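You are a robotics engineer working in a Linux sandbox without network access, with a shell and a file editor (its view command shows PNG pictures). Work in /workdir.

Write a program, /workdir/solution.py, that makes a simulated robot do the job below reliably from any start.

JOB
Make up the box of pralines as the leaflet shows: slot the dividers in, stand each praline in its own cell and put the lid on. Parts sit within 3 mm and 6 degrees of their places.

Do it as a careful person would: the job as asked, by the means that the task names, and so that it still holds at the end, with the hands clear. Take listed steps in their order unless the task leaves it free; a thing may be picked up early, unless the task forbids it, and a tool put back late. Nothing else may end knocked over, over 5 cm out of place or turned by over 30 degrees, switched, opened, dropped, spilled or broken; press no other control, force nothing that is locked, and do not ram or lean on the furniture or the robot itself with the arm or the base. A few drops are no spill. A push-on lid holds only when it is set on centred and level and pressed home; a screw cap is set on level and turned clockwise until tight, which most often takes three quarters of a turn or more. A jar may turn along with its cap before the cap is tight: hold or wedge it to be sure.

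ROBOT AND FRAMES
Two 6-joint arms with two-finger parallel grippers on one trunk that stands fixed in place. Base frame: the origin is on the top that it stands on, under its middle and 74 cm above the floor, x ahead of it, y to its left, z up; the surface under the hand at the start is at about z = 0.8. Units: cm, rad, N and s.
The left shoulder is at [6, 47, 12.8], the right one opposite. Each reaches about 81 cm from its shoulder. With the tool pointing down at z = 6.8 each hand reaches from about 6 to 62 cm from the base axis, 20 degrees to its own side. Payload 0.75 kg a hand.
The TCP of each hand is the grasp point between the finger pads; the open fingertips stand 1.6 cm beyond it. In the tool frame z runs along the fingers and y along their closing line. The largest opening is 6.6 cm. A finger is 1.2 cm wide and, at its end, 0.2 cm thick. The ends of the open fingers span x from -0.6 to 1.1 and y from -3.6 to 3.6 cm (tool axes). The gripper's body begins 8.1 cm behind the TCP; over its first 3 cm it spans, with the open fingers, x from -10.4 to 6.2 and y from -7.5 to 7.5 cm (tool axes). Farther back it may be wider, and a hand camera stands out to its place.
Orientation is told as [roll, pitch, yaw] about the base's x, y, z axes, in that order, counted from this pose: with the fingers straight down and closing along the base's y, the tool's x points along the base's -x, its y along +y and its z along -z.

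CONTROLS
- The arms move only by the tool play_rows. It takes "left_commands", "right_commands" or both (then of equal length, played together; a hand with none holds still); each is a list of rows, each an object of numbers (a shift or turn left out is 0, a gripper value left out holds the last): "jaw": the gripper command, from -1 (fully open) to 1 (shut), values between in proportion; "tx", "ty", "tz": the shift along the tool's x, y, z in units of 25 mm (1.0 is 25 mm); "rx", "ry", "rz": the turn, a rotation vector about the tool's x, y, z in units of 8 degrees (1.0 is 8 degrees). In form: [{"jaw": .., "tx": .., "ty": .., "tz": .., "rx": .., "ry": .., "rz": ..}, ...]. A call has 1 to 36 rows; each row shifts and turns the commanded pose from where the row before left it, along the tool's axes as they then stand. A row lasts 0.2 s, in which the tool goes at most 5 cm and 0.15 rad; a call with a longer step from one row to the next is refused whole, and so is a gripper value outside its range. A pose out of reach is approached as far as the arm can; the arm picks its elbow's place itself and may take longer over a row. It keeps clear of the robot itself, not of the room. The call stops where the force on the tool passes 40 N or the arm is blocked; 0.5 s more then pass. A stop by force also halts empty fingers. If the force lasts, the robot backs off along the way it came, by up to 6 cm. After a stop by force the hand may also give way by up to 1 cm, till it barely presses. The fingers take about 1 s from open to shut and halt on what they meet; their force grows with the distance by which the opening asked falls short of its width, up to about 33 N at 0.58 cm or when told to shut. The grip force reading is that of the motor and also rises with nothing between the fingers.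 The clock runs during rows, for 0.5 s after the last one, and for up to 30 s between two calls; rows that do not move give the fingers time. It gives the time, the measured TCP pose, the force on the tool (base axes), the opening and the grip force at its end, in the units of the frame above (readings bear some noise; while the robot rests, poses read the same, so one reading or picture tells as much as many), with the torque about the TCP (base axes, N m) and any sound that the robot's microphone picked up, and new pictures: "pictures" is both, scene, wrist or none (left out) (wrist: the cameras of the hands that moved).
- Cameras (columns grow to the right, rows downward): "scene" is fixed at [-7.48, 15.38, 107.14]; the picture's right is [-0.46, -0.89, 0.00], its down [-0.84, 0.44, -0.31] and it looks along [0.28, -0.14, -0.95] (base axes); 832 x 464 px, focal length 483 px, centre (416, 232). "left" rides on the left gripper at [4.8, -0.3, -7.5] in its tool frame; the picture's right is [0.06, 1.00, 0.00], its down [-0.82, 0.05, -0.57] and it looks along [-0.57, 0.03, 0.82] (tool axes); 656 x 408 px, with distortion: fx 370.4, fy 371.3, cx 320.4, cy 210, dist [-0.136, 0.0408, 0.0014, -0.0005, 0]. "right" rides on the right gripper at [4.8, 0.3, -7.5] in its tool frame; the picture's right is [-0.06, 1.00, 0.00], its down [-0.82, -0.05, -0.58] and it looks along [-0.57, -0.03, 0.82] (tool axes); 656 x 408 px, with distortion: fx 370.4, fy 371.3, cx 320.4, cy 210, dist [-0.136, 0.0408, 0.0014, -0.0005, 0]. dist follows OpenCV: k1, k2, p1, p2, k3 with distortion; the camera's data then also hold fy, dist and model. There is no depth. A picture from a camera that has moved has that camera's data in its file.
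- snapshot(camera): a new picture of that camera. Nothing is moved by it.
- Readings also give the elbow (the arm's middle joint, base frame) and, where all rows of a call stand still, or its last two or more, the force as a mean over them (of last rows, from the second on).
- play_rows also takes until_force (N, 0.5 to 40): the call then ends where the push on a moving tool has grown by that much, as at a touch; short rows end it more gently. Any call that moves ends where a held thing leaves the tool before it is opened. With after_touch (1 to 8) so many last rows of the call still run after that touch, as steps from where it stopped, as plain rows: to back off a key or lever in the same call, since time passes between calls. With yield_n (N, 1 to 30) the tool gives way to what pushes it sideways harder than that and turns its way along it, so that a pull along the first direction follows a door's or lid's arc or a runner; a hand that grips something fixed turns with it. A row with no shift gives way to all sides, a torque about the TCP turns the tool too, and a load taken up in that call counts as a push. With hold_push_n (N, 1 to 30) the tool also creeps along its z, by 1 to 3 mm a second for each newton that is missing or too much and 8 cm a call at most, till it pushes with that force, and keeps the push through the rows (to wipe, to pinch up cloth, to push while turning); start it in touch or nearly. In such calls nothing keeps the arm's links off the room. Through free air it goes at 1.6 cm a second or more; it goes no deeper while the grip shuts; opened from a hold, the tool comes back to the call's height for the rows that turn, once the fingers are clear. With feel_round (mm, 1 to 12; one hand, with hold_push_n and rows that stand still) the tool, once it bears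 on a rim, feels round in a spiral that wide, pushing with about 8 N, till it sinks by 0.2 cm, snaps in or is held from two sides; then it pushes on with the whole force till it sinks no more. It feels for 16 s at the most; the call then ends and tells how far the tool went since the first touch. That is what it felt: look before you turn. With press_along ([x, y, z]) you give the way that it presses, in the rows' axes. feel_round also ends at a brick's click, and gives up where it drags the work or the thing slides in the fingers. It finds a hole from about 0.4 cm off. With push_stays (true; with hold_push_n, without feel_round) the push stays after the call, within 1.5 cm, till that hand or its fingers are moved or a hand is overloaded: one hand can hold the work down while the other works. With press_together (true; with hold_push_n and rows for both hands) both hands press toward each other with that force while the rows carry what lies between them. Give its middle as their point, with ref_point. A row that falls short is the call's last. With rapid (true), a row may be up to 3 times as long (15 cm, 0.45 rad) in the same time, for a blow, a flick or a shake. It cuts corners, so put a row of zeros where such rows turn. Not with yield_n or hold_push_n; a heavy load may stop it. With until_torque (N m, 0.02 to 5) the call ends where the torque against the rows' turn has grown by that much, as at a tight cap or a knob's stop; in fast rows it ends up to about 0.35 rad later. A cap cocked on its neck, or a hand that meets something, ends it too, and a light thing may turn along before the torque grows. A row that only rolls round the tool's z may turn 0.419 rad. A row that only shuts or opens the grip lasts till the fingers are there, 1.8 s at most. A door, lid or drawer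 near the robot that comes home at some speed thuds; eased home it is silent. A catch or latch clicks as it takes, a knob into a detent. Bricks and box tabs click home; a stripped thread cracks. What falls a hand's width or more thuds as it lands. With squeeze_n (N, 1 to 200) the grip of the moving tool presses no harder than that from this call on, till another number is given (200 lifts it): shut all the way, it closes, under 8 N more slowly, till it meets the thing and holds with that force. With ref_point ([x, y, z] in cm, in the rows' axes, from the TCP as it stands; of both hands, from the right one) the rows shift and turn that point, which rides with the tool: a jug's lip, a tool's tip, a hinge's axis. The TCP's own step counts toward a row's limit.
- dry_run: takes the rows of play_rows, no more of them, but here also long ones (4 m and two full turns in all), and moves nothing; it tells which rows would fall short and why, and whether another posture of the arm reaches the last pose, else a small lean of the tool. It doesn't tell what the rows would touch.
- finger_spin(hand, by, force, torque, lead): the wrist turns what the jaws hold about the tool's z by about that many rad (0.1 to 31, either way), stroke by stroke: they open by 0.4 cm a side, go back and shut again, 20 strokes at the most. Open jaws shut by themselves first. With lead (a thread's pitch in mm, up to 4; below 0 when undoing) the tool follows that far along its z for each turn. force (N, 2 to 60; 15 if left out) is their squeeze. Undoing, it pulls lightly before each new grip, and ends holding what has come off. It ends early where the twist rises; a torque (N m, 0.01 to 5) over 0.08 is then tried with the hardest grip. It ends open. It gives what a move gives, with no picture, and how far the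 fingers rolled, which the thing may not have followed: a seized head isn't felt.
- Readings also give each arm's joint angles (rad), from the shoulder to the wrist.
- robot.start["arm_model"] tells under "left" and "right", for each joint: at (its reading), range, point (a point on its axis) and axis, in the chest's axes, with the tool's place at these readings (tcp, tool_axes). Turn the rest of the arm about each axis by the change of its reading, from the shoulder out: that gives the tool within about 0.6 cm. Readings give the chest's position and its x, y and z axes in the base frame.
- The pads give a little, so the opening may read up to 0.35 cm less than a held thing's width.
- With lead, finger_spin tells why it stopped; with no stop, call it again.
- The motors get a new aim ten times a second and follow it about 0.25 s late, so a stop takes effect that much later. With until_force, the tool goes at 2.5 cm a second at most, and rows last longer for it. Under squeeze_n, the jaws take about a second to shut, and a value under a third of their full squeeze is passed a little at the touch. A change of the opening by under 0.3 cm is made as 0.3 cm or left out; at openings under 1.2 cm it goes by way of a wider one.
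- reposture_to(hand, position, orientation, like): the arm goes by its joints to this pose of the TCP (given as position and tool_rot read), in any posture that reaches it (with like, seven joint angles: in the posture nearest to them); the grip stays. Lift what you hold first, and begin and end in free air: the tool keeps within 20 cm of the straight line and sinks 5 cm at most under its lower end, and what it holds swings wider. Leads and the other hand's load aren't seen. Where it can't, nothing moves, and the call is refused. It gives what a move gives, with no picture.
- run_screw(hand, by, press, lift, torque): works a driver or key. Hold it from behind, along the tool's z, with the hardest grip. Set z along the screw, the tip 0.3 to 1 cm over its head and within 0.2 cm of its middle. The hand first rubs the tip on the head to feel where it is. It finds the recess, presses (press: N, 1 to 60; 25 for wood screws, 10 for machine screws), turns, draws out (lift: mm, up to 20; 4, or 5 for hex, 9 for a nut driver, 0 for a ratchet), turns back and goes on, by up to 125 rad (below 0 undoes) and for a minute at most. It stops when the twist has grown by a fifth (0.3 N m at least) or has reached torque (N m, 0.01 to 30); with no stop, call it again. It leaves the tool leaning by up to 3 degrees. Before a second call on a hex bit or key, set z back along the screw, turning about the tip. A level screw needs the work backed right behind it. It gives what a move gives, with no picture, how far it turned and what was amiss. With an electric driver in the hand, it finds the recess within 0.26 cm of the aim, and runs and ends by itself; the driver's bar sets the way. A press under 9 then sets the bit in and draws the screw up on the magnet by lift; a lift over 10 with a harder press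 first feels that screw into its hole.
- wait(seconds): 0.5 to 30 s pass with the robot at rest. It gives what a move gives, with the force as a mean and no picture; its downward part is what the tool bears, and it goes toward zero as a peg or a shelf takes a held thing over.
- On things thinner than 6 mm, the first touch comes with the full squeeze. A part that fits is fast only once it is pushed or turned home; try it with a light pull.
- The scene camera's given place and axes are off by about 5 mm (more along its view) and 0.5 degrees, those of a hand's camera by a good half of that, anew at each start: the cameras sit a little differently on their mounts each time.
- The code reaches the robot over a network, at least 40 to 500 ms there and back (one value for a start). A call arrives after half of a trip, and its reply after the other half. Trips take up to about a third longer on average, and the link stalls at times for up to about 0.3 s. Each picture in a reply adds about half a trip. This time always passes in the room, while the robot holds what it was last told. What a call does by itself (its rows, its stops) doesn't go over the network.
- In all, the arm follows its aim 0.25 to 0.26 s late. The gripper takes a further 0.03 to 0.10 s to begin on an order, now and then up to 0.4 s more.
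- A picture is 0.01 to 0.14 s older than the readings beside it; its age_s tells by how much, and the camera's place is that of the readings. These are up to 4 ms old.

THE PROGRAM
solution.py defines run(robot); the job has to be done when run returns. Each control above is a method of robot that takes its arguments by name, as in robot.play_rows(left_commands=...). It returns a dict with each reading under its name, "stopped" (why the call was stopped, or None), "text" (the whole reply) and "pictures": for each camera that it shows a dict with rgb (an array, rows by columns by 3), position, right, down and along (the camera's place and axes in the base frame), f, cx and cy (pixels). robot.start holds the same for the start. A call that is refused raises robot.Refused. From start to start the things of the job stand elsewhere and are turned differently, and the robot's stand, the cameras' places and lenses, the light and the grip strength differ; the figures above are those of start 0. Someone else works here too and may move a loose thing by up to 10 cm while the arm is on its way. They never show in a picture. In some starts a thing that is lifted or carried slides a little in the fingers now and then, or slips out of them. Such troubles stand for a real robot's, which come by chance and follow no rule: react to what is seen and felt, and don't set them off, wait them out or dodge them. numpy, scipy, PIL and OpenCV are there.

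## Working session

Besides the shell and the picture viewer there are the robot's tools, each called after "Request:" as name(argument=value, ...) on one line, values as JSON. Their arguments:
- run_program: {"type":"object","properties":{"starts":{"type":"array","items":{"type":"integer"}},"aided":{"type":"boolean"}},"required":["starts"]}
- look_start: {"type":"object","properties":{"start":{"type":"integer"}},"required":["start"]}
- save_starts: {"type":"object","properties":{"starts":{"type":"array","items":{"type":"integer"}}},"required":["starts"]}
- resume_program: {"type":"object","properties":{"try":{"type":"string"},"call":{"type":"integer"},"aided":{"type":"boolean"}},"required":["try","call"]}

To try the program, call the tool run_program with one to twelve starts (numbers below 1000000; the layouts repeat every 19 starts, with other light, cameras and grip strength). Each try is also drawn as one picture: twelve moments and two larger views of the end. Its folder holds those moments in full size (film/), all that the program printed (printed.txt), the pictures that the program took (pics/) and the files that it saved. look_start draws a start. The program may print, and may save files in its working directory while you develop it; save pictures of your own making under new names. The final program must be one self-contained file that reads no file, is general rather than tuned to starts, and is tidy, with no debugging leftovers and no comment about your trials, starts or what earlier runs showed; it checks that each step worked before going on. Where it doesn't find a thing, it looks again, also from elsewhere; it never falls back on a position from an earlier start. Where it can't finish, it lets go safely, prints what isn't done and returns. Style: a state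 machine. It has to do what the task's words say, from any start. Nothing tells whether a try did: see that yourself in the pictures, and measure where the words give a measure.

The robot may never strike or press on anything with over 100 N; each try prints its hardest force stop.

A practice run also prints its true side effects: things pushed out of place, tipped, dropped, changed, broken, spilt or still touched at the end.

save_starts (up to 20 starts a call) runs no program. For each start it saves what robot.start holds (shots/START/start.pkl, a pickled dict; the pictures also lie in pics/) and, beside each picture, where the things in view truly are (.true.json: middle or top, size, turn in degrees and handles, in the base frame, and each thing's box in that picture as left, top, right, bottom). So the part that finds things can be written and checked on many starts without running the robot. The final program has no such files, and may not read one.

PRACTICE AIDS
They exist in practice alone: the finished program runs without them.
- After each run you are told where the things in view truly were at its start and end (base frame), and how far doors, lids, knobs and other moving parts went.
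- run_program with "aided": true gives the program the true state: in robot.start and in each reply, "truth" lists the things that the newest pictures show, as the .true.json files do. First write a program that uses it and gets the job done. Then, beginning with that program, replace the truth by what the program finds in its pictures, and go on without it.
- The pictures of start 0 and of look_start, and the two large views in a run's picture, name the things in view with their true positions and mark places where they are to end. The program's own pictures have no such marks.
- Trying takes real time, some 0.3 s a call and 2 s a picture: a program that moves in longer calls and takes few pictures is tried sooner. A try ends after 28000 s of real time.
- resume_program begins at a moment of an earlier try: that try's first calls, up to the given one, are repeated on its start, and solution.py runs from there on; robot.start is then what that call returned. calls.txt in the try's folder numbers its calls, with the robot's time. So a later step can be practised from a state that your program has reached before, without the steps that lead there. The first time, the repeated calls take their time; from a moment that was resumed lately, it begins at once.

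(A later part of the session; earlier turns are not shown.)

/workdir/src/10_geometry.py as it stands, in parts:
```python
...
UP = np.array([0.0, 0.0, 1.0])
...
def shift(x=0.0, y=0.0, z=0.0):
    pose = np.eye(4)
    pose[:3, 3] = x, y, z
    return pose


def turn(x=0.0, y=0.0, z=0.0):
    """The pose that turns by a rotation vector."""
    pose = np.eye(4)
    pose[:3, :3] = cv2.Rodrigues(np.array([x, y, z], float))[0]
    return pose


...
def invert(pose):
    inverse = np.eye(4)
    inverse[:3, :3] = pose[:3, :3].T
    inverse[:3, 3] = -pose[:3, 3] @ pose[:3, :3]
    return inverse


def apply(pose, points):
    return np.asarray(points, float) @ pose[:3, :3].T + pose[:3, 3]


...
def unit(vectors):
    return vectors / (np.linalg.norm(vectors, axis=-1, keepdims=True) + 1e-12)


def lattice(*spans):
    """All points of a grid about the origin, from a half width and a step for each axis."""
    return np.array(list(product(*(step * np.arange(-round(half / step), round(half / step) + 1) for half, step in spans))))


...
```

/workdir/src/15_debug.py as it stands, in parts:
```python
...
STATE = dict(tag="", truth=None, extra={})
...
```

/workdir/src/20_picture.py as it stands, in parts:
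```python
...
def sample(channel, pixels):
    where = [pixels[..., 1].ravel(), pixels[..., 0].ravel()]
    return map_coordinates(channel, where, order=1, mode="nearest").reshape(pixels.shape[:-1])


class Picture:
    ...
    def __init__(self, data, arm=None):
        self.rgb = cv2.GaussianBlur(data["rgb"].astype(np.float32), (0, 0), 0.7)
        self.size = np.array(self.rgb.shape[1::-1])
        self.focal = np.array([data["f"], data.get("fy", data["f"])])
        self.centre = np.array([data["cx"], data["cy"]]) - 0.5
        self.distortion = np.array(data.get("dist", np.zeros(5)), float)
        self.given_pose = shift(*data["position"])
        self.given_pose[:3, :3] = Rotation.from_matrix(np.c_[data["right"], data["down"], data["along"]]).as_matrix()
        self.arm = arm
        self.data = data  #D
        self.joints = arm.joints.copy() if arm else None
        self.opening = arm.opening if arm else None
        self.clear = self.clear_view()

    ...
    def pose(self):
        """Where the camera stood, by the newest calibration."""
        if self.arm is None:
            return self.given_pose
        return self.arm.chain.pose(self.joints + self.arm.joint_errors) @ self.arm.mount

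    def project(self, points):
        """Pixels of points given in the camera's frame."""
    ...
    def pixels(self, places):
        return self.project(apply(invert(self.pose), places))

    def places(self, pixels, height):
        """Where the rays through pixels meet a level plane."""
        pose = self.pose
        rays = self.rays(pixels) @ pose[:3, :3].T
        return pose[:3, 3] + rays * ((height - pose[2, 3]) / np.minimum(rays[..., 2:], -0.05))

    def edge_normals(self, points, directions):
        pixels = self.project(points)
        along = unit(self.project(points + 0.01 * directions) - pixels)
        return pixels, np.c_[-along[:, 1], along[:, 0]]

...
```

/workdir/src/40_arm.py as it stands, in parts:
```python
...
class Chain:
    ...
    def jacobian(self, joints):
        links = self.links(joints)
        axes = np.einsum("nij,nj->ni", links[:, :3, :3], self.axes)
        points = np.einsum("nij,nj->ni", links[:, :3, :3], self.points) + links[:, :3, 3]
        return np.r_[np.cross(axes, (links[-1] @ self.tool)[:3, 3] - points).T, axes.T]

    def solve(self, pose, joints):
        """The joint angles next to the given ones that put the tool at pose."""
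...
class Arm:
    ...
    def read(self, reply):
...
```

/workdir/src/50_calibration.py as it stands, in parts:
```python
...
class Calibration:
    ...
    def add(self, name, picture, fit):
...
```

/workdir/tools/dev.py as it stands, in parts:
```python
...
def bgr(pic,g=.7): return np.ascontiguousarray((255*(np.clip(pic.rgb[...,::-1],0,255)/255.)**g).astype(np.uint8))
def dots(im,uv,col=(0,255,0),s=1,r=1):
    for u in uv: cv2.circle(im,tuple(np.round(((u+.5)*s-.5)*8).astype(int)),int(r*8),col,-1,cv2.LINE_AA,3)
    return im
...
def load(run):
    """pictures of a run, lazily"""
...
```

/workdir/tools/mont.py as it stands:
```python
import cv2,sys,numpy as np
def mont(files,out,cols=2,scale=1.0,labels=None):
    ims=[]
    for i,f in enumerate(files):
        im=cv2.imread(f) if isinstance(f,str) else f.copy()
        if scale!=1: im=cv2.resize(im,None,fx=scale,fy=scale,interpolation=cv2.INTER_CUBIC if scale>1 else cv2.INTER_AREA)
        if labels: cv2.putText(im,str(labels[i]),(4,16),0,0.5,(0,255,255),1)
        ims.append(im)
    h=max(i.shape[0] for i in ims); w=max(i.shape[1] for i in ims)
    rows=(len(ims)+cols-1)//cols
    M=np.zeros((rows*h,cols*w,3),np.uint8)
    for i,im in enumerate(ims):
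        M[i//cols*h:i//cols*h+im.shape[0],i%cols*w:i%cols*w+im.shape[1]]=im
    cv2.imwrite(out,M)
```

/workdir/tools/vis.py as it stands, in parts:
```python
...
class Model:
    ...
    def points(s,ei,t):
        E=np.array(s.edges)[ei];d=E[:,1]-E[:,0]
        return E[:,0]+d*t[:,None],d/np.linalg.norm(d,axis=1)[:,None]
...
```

View /workdir/v/k_layered.png

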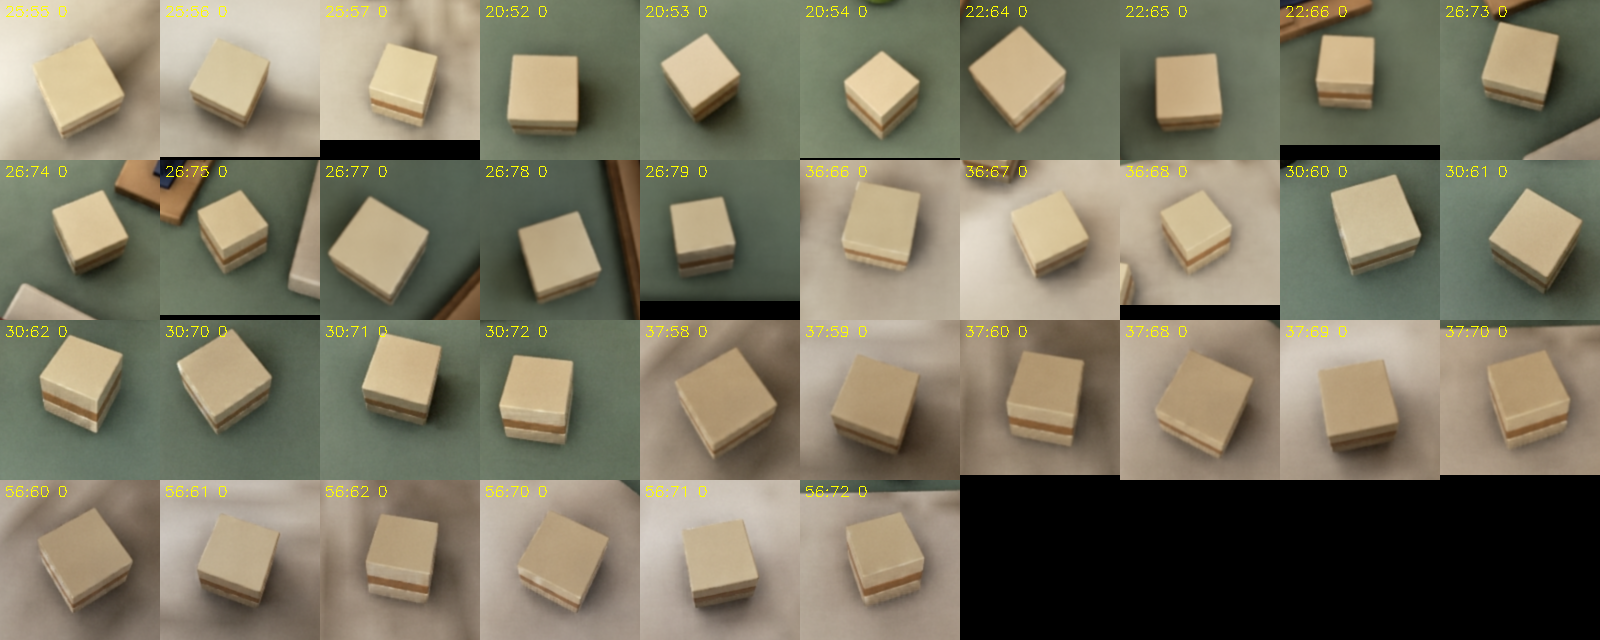

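View /workdir/v/k_dark.png

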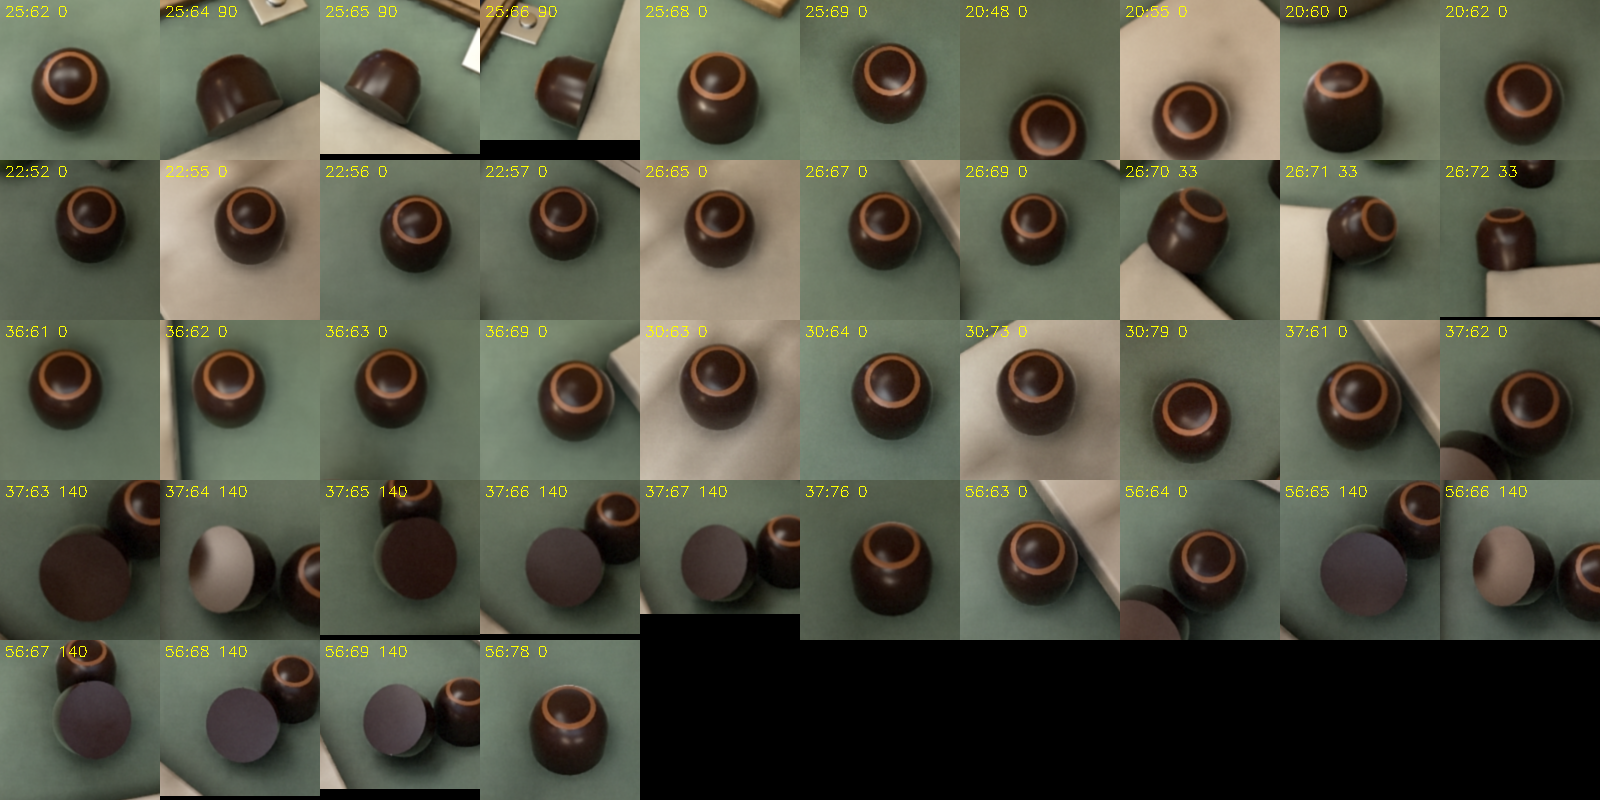

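View /workdir/v/k_pistachio.png

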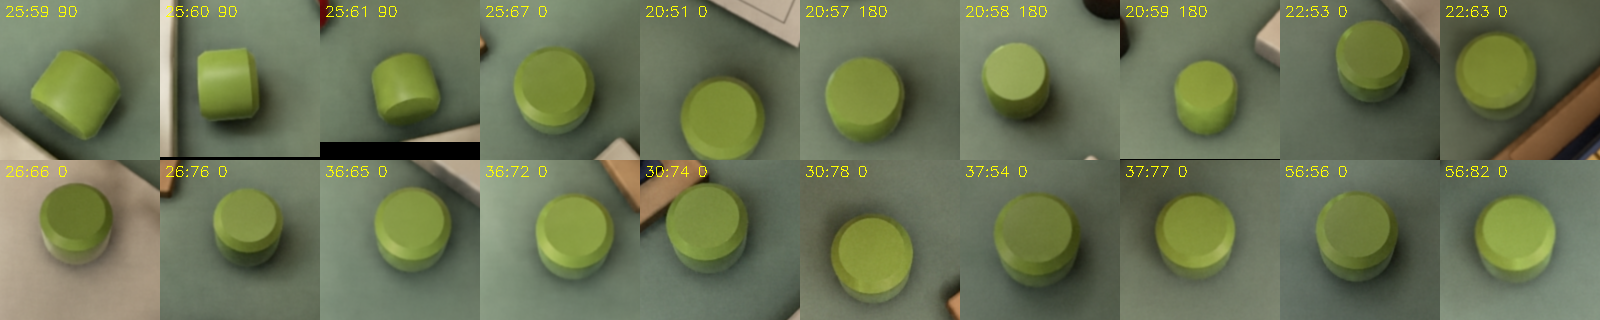

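View /workdir/v/k_cherry.png

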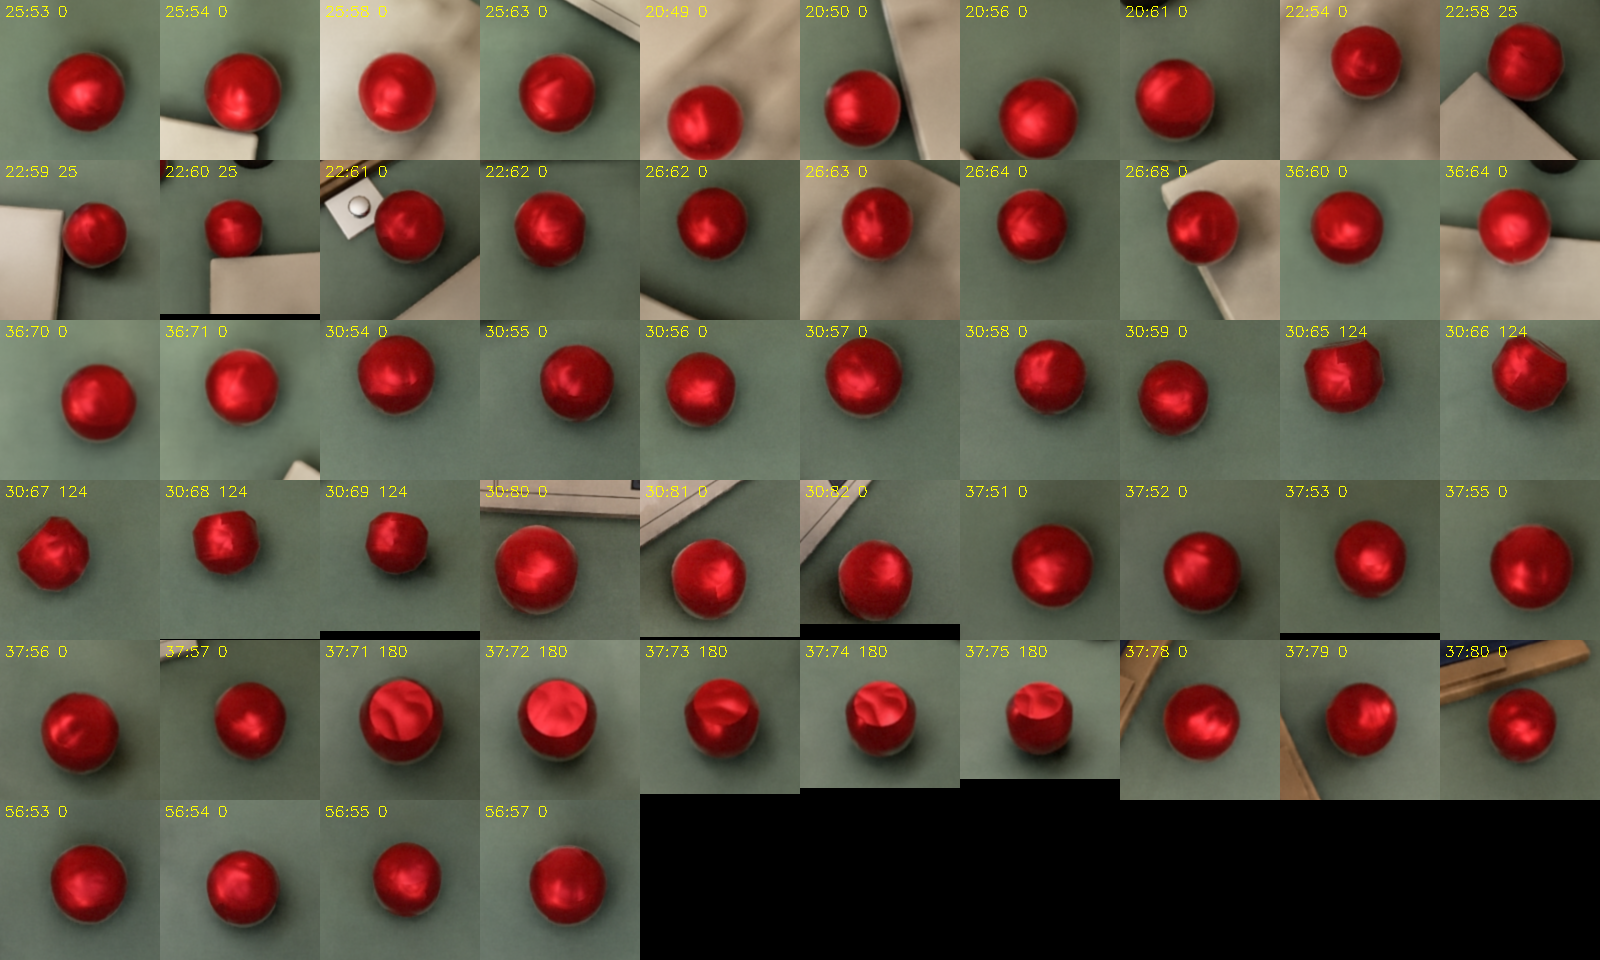

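```bash
cd /workdir && cat > t23.py <<'E'
exec(open('tools/dev.py').read())
# cache of close looks
D=[]
for run in ['016_start25','016_start20','016_start22','016_start26','016_start36','017_start30','017_start37','017_start56']:
    st,log,get=load(run)
    for i,l in enumerate(log):
        t=l['extra'].get('thing')
        if t: D.append((run,i,t))
pickle.dump(D,open('close.pkl','wb'))
ims=[];labs=[]
for run,i in [('016_start25',66),('016_start25',65),('016_start26',72),('016_start20',60),('016_start25',60),('016_start20',58),('016_start26',76),('017_start30',65),('017_start30',66),('017_start30',67),('017_start37',74),('016_start25',57)]:
    st,log,get=load(run);t=log[i]['extra']['thing'];p=get(i,True);u=p.pixels(np.array(t['centre'])).round().astype(int)
    p.rgb=p.data['rgb'].astype(np.float32)
    im=cv2.copyMakeBorder(bgr(p,.6),120,120,120,120,cv2.BORDER_CONSTANT)[u[1]+120-62:u[1]+120+62,u[0]+120-62:u[0]+120+62]
    ims.append(cv2.resize(np.ascontiguousarray(im[::-1,::-1]),None,fx=3,fy=3,interpolation=cv2.INTER_CUBIC));labs.append(f"{run[-2:]}:{i} {t['tilt']} {t['yaw']}")
mont(ims,'v/a.png',cols=4,scale=1,labels=labs)
E
python t23.py
```

```text
(no output)
```

View /workdir/v/a.png

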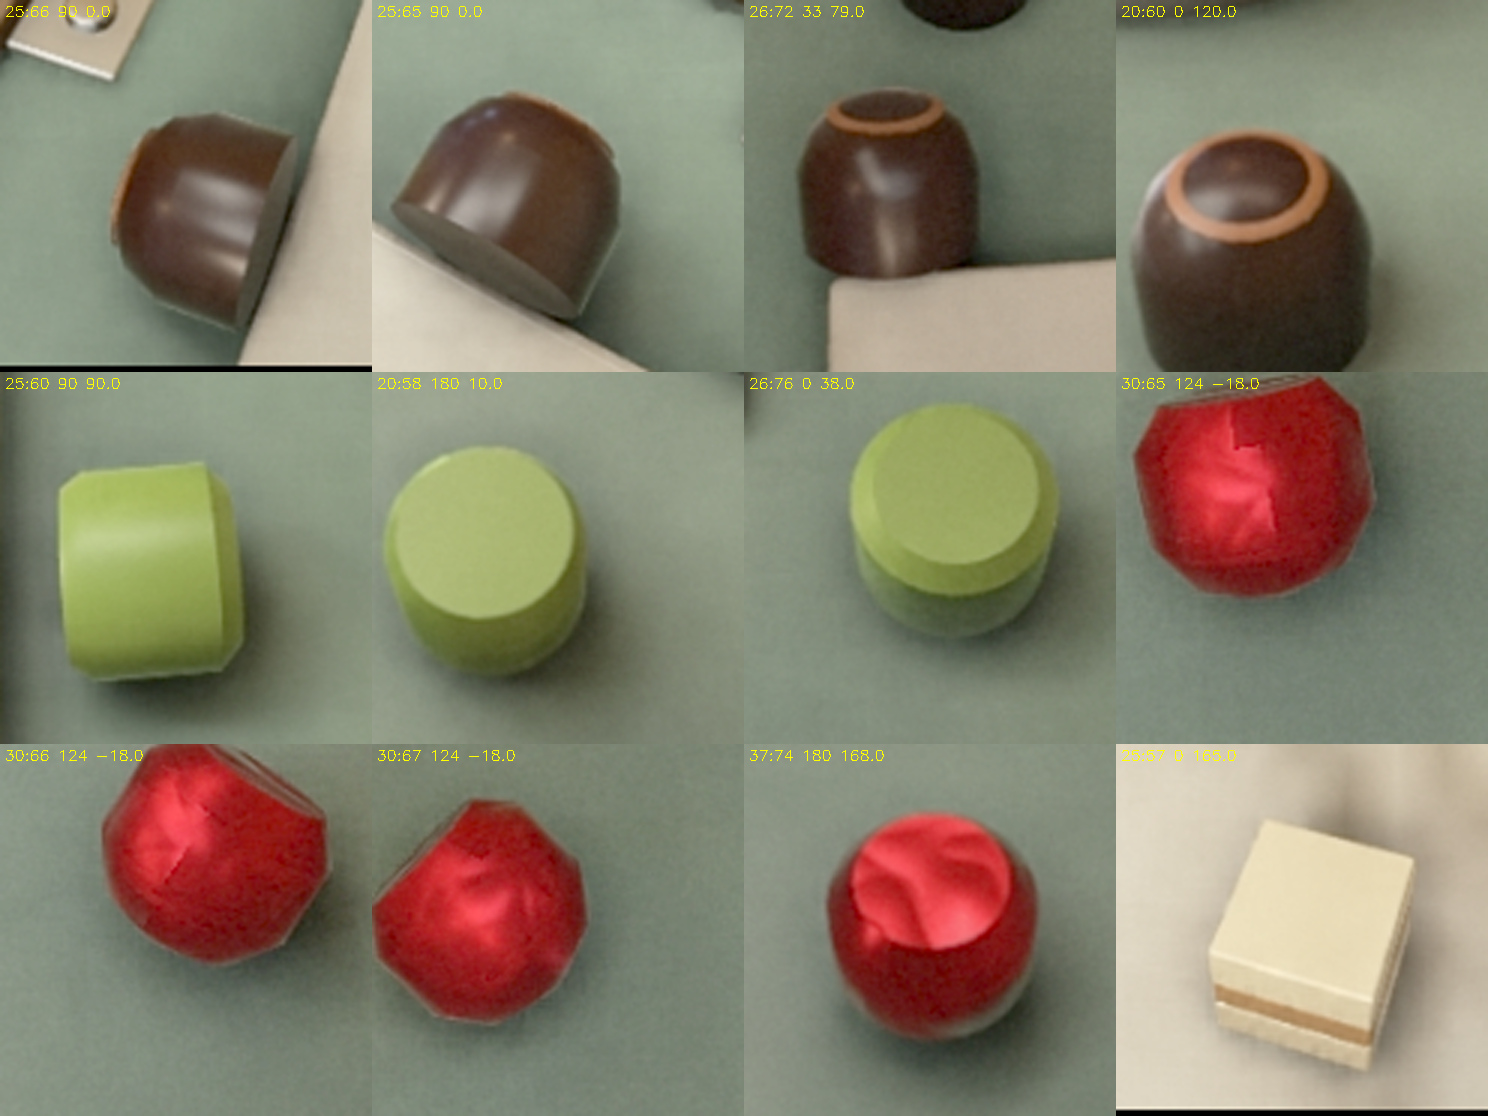

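```bash
cd /workdir && cat > src/35_pralines.py <<'E'
# ---------------------------------------------------------------- pralines

class Kind:
    """A kind of praline: a convex body from a profile of (radius, height, whether that ring shows as a line)."""

    def __init__(self, name, sides, profile):
        self.name, self.round = name, sides > 4
        radii, heights, marked = np.array(profile, float).T
        self.radius, self.height = radii.max(), heights.max()
        angles = 2 * np.pi * (np.arange(sides) + 0.5) / sides
        ring = np.c_[np.cos(angles), np.sin(angles), np.zeros(sides)] / np.cos(np.pi / sides)
        corners = radii[:, None, None] * ring + (heights - self.height / 2)[:, None, None] * UP
        around, upward = np.roll(corners, -1, 1) - corners, np.diff(corners, axis=0)
        walls = unit(np.cross(around[:-1], upward))
        faces = np.concatenate([np.tile(-UP, (1, sides, 1)), walls, np.tile(UP, (1, sides, 1))])
        edges = [(corners[i, j], around[i, j], faces[i, j], faces[i + 1, j], marked[i]) for i, j in np.ndindex(around.shape[:2])]
        edges += [(corners[i, j], upward[i, j], walls[i, j], walls[i, j - 1], 0) for i, j in np.ndindex(upward.shape[:2])]
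        pieces = []
        for start, along, *rest in edges:
            count = max(1, round(np.linalg.norm(along) / 0.25))
            pieces += [(start + along * (k + 0.5) / count, along / count, *rest) for k in range(count)]
        self.points, self.steps, self.one_face, self.other_face, self.marked = map(np.array, zip(*pieces))
        self.corners = corners.reshape(-1, 3)

    def rest_height(self, pose):
        """How high the middle is over the lowest point."""
        return -(self.corners @ pose[2, :3]).min()

    def visible(self, turns, middles):
        """For many poses in the camera's frame: the indices of the pose and of each piece of edge that shows."""
        eyes = -np.einsum("nij,ni->nj", turns, middles)
        one, other = (eyes @ face.T > (face * self.points).sum(1) for face in (self.one_face, self.other_face))
        return np.nonzero((one != other) | (one & (self.marked > 0)))


DARK = Kind("dark", 32, [(1.45, 0, 1), (1.45, 1.3, 0), (1.25, 1.9, 0), (1.0, 2.12, 1), (0.8, 2.25, 1), (0.7, 2.3, 0)])
CHERRY = Kind("cherry", 32, [(0.95, 0, 1), (1.4, 0.7, 0), (1.35, 1.45, 0), (0.85, 2.2, 0), (0.1, 2.5, 0)])
PISTACHIO = Kind("pistachio", 32, [(1.25, 0, 1), (1.4, 0.2, 0), (1.4, 2.0, 1), (1.1, 2.3, 1)])
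LAYERED = Kind("layered", 4, [(1.2, 0, 1), (1.2, 0.85, 1), (1.2, 1.45, 1), (1.2, 2.3, 1)])
KINDS = [DARK, CHERRY, PISTACHIO, LAYERED]


def colour_steps(picture, pixels, normals, reach):
    """The offset of the nearest clear step in colour along each normal, and how clear it is (0 to 1)."""
    steps = np.arange(-reach - 2, reach + 2.1, dtype=np.float32)
    where = pixels.astype(np.float32)[:, None] + steps[:, None] * normals.astype(np.float32)[:, None]
    profile = np.concatenate([cv2.remap(picture.tones, part, None, cv2.INTER_LINEAR, borderMode=cv2.BORDER_REPLICATE)
                              for part in np.array_split(where, len(where) // 30000 + 1)])
    rise = np.linalg.norm(profile[:, 2:] - profile[:, :-2], axis=2)
    before, peak, after = rise[:, :-2], rise[:, 1:-1], rise[:, 2:]
    clarity = (peak >= after) * (peak > before) * peak ** 2 / (peak ** 2 + FAINT ** 2)
    best = np.arange(len(pixels)), (clarity * np.exp(-0.5 * (steps[2:-2] / reach) ** 2)).argmax(1)
    vertex = 0.5 * (before[best] - after[best]) / np.minimum(before[best] - 2 * peak[best] + after[best], -1e-6)
    return steps[2:-2][best[1]] + np.clip(vertex, -0.5, 0.5), clarity[best]


FAINT = 0.04
BIAS = 0.4


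def fit_pralines(picture, kind, poses, leeway, reaches=(7, 7, 5, 4, 3, 2, 2)):
    """Fit many trial poses at once, each within a leeway along and about the base's axes; give poses and scores."""
    camera = picture.pose
    poses = invert(camera) @ poses
    turns, middles = poses[:, :3, :3], poses[:, :3, 3]
    axes = np.kron(np.eye(2), camera[:3, :3])
    prior, moved = axes.T @ np.diag(np.asarray(leeway, float) ** -2) @ axes, np.zeros((len(poses), 6))
    for reach in reaches:
        trial, piece = kind.visible(turns, middles)
        arms, steps = (np.einsum("nij,nj->ni", turns[trial], part[piece]) for part in (kind.points, kind.steps))
        seen = arms + middles[trial]
        pixels, normals = picture.edge_normals(seen, steps)
        across = np.cross(steps, seen)
        across = unit(across) * np.sign((across[:, :2] * normals).sum(1))[:, None]
        slope = across * picture.focal[0] / seen[:, 2:]
        length = np.linalg.norm(np.cross(steps, unit(seen)), axis=1) * sample(picture.clear, pixels)
        misses, clarity = colour_steps(picture, pixels, normals, reach)
        jacobian, firsts = np.c_[slope, np.cross(arms, slope)], np.searchsorted(trial, np.arange(len(poses)))
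        change = np.zeros((len(poses), 6))
        for _ in range(3):
            left = misses - (jacobian * change[trial]).sum(1)
            weighted = jacobian * (4 * length * clarity / (1 + (left / (0.25 * reach)) ** 2))[:, None]
            information = np.add.reduceat(weighted[:, :, None] * jacobian[:, None], firsts) + prior
            pull = np.add.reduceat(weighted * misses[:, None], firsts) - moved @ prior
            change = np.linalg.solve(information, pull[..., None])[..., 0]
        moved += change
        turns, middles = Rotation.from_rotvec(change[:, 3:]).as_matrix() @ turns, middles + change[:, :3]
    agreement = clarity * np.exp(-0.5 * ((misses - (jacobian * change[trial]).sum(1)) / 0.6) ** 2)
    poses[:, :3, :3], poses[:, :3, 3] = turns, middles
    STATE["dbg"] = trial, pixels, agreement, length, misses, piece  #D
    return camera @ poses, np.add.reduceat(length * (agreement - BIAS), firsts)
E
python - <<'E'
import re
p='/workdir/src/20_picture.py';s=open(p).read()
s=s.replace("""        self.size = np.array(self.rgb.shape[1::-1])
""","""        self.tones = np.log(self.rgb + 20)
        self.size = np.array(self.rgb.shape[1::-1])
""");open(p,'w').write(s)
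E
cat > tools/pral.py <<'E'
exec(open('/workdir/tools/dev.py').read())
KN={k.name:k for k in KINDS}
def close_pics():
    f='/workdir/close_pics.pkl'
    out=[];cache={}
    for run,i,t in pickle.load(open('/workdir/close.pkl','rb')):
        if 'lid' in t['name']: continue
        if run not in cache: cache[run]=load(run)
        out.append((run,i,t,cache[run][2]))
    return out
def guess_centre(p,t):
    """pixel of the colour blob nearest to the true place"""
    u=p.pixels(np.array(t['centre']));k=t['name'].split()[0];T=p.tones
    ch={'dark':-T[...,1]*1.5+T[...,0]*.7,'cherry':T[...,0]-T[...,1],'pistachio':T[...,1]-T[...,2],'layered':T[...,1]*.8+T[...,0]*.5-T[...,2]*1.15}[k]
    r=1.4*370/np.linalg.norm(p.pose[:3,3]-t['centre']);n=int(1.4*r);Y,X=np.mgrid[-n:n+1,-n:n+1];d=np.hypot(X,Y)
    K=(d<.95*r)/(d<.95*r).sum()-((d>1.05*r)&(d<1.4*r))/((d>1.05*r)&(d<1.4*r)).sum()
    s=cv2.filter2D(ch,-1,K.astype(np.float32));Y,X=np.mgrid[:s.shape[0],:s.shape[1]];s[np.hypot(X-u[0],Y-u[1])>50]=-9
    return np.array(np.unravel_index(s.argmax(),s.shape)[::-1],float)
def tilts(n=150):
    k=np.arange(n)+.5;th=np.arccos(1-2*k/n);ph=k*2.39996
    return np.array([np.eye(4),turn(x=np.pi)]+[turn(z=b)@turn(y=a) for a,b in zip(th,ph)])
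def tilt_of(pose): return np.degrees(np.arccos(np.clip(pose[2,2],-1,1)))
def draw(p,kind,pose,half=62,s=3,g=.7):
    rel=invert(p.pose)@pose;tr,pc=kind.visible(rel[None,:3,:3],rel[None,:3,3]);uv=p.project(apply(rel,kind.points[pc]))
    u=p.project(rel[:3,3]).round().astype(int);u=np.clip(u,0,p.size)
    im=cv2.copyMakeBorder(bgr(p,g),120,120,120,120,cv2.BORDER_CONSTANT)[u[1]+120-half:u[1]+120+half,u[0]+120-half:u[0]+120+half]
    im=cv2.resize(im,None,fx=s,fy=s,interpolation=cv2.INTER_CUBIC)
    return np.ascontiguousarray(dots(im,uv-u+half,(255,255,0),s,1)[::-1,::-1])
E
cat > t24.py <<'E'
exec(open('tools/pral.py').read())
ims=[];labs=[]
sel=[('016_start25',66),('016_start25',65),('016_start26',72),('016_start20',60),('016_start25',60),('016_start20',58),('016_start26',76),('017_start30',65),('017_start30',66),('017_start30',67),('017_start37',74),('016_start25',57)]
for run,i,t,get in close_pics():
    if (run,i) not in sel: continue
    p=get(i,True);kind=KN[t['name'].split()[0]];c=p.places(guess_centre(p,t),t['centre'][2])
    R=tilts() if kind.round else np.array([turn(z=a) for a in np.arange(0,1.57,.13)])
    t0=time.time();P,S=fit_pralines(p,kind,shift(*c)@R,(1,1,.1,.05,.05,.05));b=S.argmax()
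    print(run,i,kind.name,t['tilt'],round(tilt_of(P[b])),S[b].round(2),P[b][:3,3]-t['centre'],round(time.time()-t0,2))
    ims.append(draw(p,kind,P[b]));labs.append(f"{run[-2:]}:{i} {t['tilt']} {tilt_of(P[b]):.0f}")
mont(ims,'v/a.png',cols=4,scale=1,labels=labs)
E
python t24.py
```

```text
016_start25 57 layered 0 2 0.13 [-0.71 -0.1  -0.06] 0.02
016_start25 60 pistachio 90 91 4.39 [-0.49 -0.13 -0.08] 0.11
016_start25 65 dark 90 85 0.66 [-0.35 -0.42  0.04] 0.1
016_start25 66 dark 90 81 0.9 [-0.31 -0.43 -0.  ] 0.11
016_start20 58 pistachio 180 173 1.59 [-0.59 -0.88 -0.03] 0.1
016_start20 60 dark 0 133 -0.25 [ 0.35 -1.93 -0.09] 0.1
016_start26 72 dark 33 78 1.0 [ 0.16  0.56 -0.02] 0.1
016_start26 76 pistachio 0 1 6.35 [ 0.26  0.66 -0.17] 0.1
017_start30 65 cherry 124 46 1.55 [0.51 0.93 0.01] 0.07
017_start30 66 cherry 124 108 1.67 [0.42 0.84 0.01] 0.08
017_start30 67 cherry 124 29 1.51 [0.65 0.79 0.03] 0.08
017_start37 74 cherry 180 12 2.61 [0.07 0.26 0.03] 0.08
```

View /workdir/v/a.png

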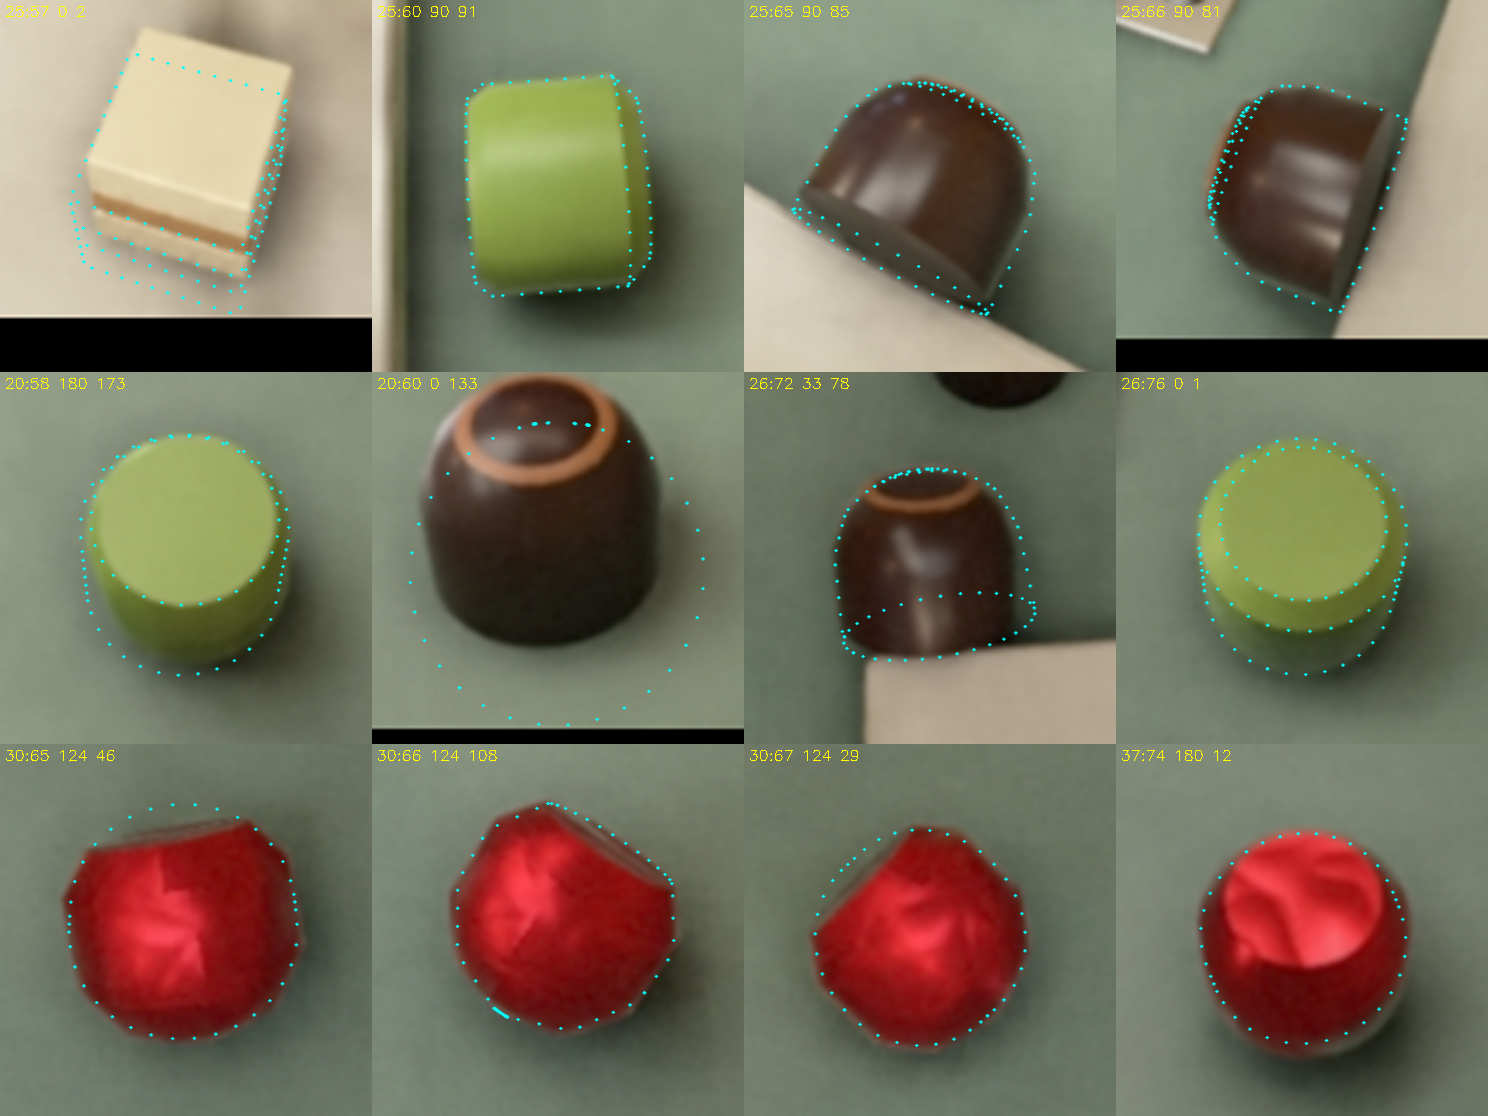

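```bash
cd /workdir && cat > t25.py <<'E'
exec(open('tools/pral.py').read())
name=sys.argv[1]
data=[]
for run,i,t,get in close_pics():
    if t['name'].split()[0]!=name: continue
    if t['tilt']==0 and name=='cherry' and i%4: continue
    if t['tilt']==0 and name in('dark','layered') and i%2: continue
    p=get(i,True);c=p.places(guess_centre(p,t),t['centre'][2]);data.append([p,t,c,None,run,i])
prof={'dark':[(1.45,0,1),(1.45,1.2,0),(1.25,1.8,0),(.98,2.15,1),(.8,2.22,1),(.7,2.25,0)],
'cherry':[(0.95,0,1),(1.4,0.7,0),(1.35,1.45,0),(0.85,2.2,0),(0.1,2.5,0)],
'pistachio':[(1.25,0,1),(1.4,0.2,0),(1.4,2.0,1),(1.1,2.3,1)],
'layered':[(1.2,0,1),(1.2,0.85,1),(1.2,1.45,1),(1.2,2.3,1)]}[name]
free={'dark':[(0,0),(1,1),(2,0),(2,1),(3,0),(3,1),(4,0),(4,1),(5,0),(5,1)],'cherry':[(0,0),(1,1),(2,0),(2,1),(3,0),(3,1),(4,0),(4,1)],'pistachio':[(0,0),(1,1),(2,1),(3,0),(3,1)],'layered':[(1,1),(2,1),(3,1)]}[name]
prof=np.array(prof,float);sides=4 if name=='layered' else 32
def init(kind):
    for d in data:
        p,t,c=d[:3]
        R=np.array([turn(z=a)@turn(y=np.radians(t['tilt'])) for a in (np.arange(0,6.28,.2) if t['tilt']%180 else [np.radians(t['yaw'])])])
        ray=unit(c-p.pose[:3,3]);offs=lattice((.3,.3),(.3,.3),(.6,.6));st=np.array([shift(*(c+o*[1,1,0]+o[2]*ray))@r for r in R for o in offs])
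        P,S=fit_pralines(p,kind,st,(1,1,.5,.03,.03,.03));d[3]=P[S.argmax()]
def total(prof):
    kind=Kind(name,sides,prof);s=0
    for p,t,c,pose,*_ in data: s+=fit_pralines(p,kind,pose[None],(1,1,.5,.02,.02,.02),(3,2,2))[1][0]*(3 if t['tilt'] else 1)
    return s
for step in(.08,.05,.03,.02,.02):
    init(Kind(name,sides,prof));best=total(prof)
    for _ in range(2):
      for ix in free:
        for sg in(1,-1):
            while True:
                q=prof.copy();q[ix]+=sg*step;v=total(q)
                if v>best and q[:,0].min()>0 and (np.diff(q[:,1])>0).all():best,prof=v,q
                else:break
    print(step,round(best,1),prof.round(2).tolist(),flush=True)
kind=Kind(name,sides,prof);init(kind)
ims=[];labs=[]
for p,t,c,pose,run,i in sorted(data,key=lambda d:-d[1]['tilt'])[:15]:
    ims.append(draw(p,kind,pose,54));labs.append(f"{run[-2:]}:{i} {t['tilt']} dz{pose[2,3]-t['centre'][2]:.2f}")
print([(d[4][-2:],round(d[3][2,3]-d[1]['centre'][2],2)) for d in data])
mont(ims,f'v/k_{name}.png',cols=5,scale=1,labels=labs)
E
(python t25.py dark > o1; python t25.py pistachio >o3) & (python t25.py cherry > o2; python t25.py layered > o4); wait; cat o1 o2 o3 o4 | sed 's/np.float64//g'
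```

```text
0.08 231.0 [[1.45, 0.0, 1.0], [1.45, 1.28, 0.0], [1.25, 1.88, 0.0], [0.98, 2.15, 1.0], [0.8, 2.22, 1.0], [0.78, 2.25, 0.0]]
0.05 235.6 [[1.45, 0.0, 1.0], [1.45, 1.33, 0.0], [1.25, 1.88, 0.0], [0.98, 2.15, 1.0], [0.8, 2.22, 1.0], [0.78, 2.25, 0.0]]
0.03 261.8 [[1.45, 0.0, 1.0], [1.45, 1.3, 0.0], [1.25, 1.85, 0.0], [0.98, 2.15, 1.0], [0.77, 2.22, 1.0], [0.78, 2.25, 0.0]]
0.02 275.5 [[1.47, 0.0, 1.0], [1.45, 1.3, 0.0], [1.25, 1.85, 0.0], [0.98, 2.15, 1.0], [0.77, 2.24, 1.0], [0.78, 2.25, 0.0]]
0.02 280.6 [[1.47, 0.0, 1.0], [1.45, 1.28, 0.0], [1.25, 1.85, 0.0], [0.98, 2.15, 1.0], [0.77, 2.24, 1.0], [0.78, 2.25, 0.0]]
[('25', (-0.77)), ('25', (-0.74)), ('25', (-0.77)), ('25', (-1.06)), ('25', (-0.65)), ('20', (-1.01)), ('20', (-0.02)), ('20', (-0.51)), ('22', (-0.76)), ('22', (-0.77)), ('26', (-0.85)), ('26', (-1.06)), ('26', (-0.86)), ('36', (-0.93)), ('30', (-0.63)), ('37', (-0.99)), ('37', (-0.35)), ('37', (0.39)), ('37', (-0.18)), ('37', (-0.27)), ('37', (-0.67)), ('37', (-0.81)), ('56', (-0.96)), ('56', (1.05)), ('56', (0.28)), ('56', (-1.18)), ('56', (-0.9)), ('56', (-0.94)), ('56', (-0.84))]
0.08 181.0 [[1.03, 0.0, 1.0], [1.4, 0.54, 0.0], [1.35, 1.29, 0.0], [1.01, 2.12, 0.0], [0.18, 2.5, 0.0]]
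0.05 223.0 [[1.03, 0.0, 1.0], [1.4, 0.54, 0.0], [1.35, 1.34, 0.0], [1.01, 2.17, 0.0], [0.13, 2.5, 0.0]]
0.03 225.1 [[1.03, 0.0, 1.0], [1.4, 0.54, 0.0], [1.35, 1.37, 0.0], [1.01, 2.17, 0.0], [0.13, 2.5, 0.0]]
0.02 227.5 [[1.03, 0.0, 1.0], [1.4, 0.52, 0.0], [1.37, 1.35, 0.0], [1.01, 2.17, 0.0], [0.13, 2.5, 0.0]]
0.02 229.4 [[1.03, 0.0, 1.0], [1.4, 0.52, 0.0], [1.37, 1.35, 0.0], [1.01, 2.17, 0.0], [0.17, 2.5, 0.0]]
[('20', (0.18)), ('22', (-0.45)), ('22', (-0.21)), ('22', (0.25)), ('26', (-0.63)), ('26', (-0.45)), ('36', (-0.63)), ('36', (-0.67)), ('30', (0.5)), ('30', (-0.27)), ('30', (-0.27)), ('30', (-0.63)), ('30', (-0.35)), ('30', (-0.3)), ('30', (-0.15)), ('37', (0.1)), ('37', (-0.39)), ('37', (-0.34)), ('37', (-0.31)), ('37', (-0.46)), ('37', (-0.37)), ('37', (-0.29)), ('37', (-0.21)), ('56', (-0.3)), ('56', (-0.33)), ('56', (-0.33)), ('56', (-0.22)), ('56', (-0.16)), ('56', (-0.65))]
0.08 212.4 [[1.25, 0.0, 1.0], [1.4, 0.28, 0.0], [1.4, 2.0, 1.0], [1.1, 2.3, 1.0]]
0.05 220.7 [[1.2, 0.0, 1.0], [1.4, 0.28, 0.0], [1.4, 2.0, 1.0], [1.1, 2.3, 1.0]]
0.03 224.1 [[1.2, 0.0, 1.0], [1.4, 0.28, 0.0], [1.4, 2.0, 1.0], [1.1, 2.3, 1.0]]
0.02 224.1 [[1.2, 0.0, 1.0], [1.4, 0.28, 0.0], [1.4, 2.0, 1.0], [1.1, 2.3, 1.0]]
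0.02 224.1 [[1.2, 0.0, 1.0], [1.4, 0.28, 0.0], [1.4, 2.0, 1.0], [1.1, 2.3, 1.0]]
[('25', (-0.28)), ('25', (-0.14)), ('25', (-0.25)), ('25', (-0.28)), ('20', (0.01)), ('20', (-0.13)), ('20', (-0.31)), ('20', (-0.4)), ('22', (-0.04)), ('22', (-0.12)), ('26', (-0.26)), ('26', (-0.24)), ('36', (-0.3)), ('36', (-0.15)), ('30', (-0.21)), ('30', (-0.17)), ('37', (0.06)), ('37', (-0.16)), ('56', (0.17)), ('56', (-0.12))]
0.08 204.6 [[1.2, 0.0, 1.0], [1.2, 0.85, 1.0], [1.2, 1.45, 1.0], [1.2, 2.3, 1.0]]
0.05 204.6 [[1.2, 0.0, 1.0], [1.2, 0.85, 1.0], [1.2, 1.45, 1.0], [1.2, 2.3, 1.0]]
0.03 205.8 [[1.2, 0.0, 1.0], [1.2, 0.88, 1.0], [1.2, 1.45, 1.0], [1.2, 2.33, 1.0]]
0.02 206.2 [[1.2, 0.0, 1.0], [1.2, 0.88, 1.0], [1.2, 1.45, 1.0], [1.2, 2.31, 1.0]]
0.02 206.8 [[1.2, 0.0, 1.0], [1.2, 0.88, 1.0], [1.2, 1.45, 1.0], [1.2, 2.31, 1.0]]
[('25', (-0.48)), ('20', (-0.4)), ('20', (-0.6)), ('22', (-0.31)), ('22', (-0.25)), ('26', (-0.16)), ('26', (-0.29)), ('36', (-0.29)), ('36', (-0.48)), ('30', (-0.07)), ('30', (-0.04)), ('30', (-0.34)), ('30', (-0.31)), ('37', (-0.25)), ('37', (-0.1)), ('37', (-0.43)), ('37', (-0.34)), ('56', (-0.22)), ('56', (-0.04)), ('56', (-0.39)), ('56', (-0.32))]
```

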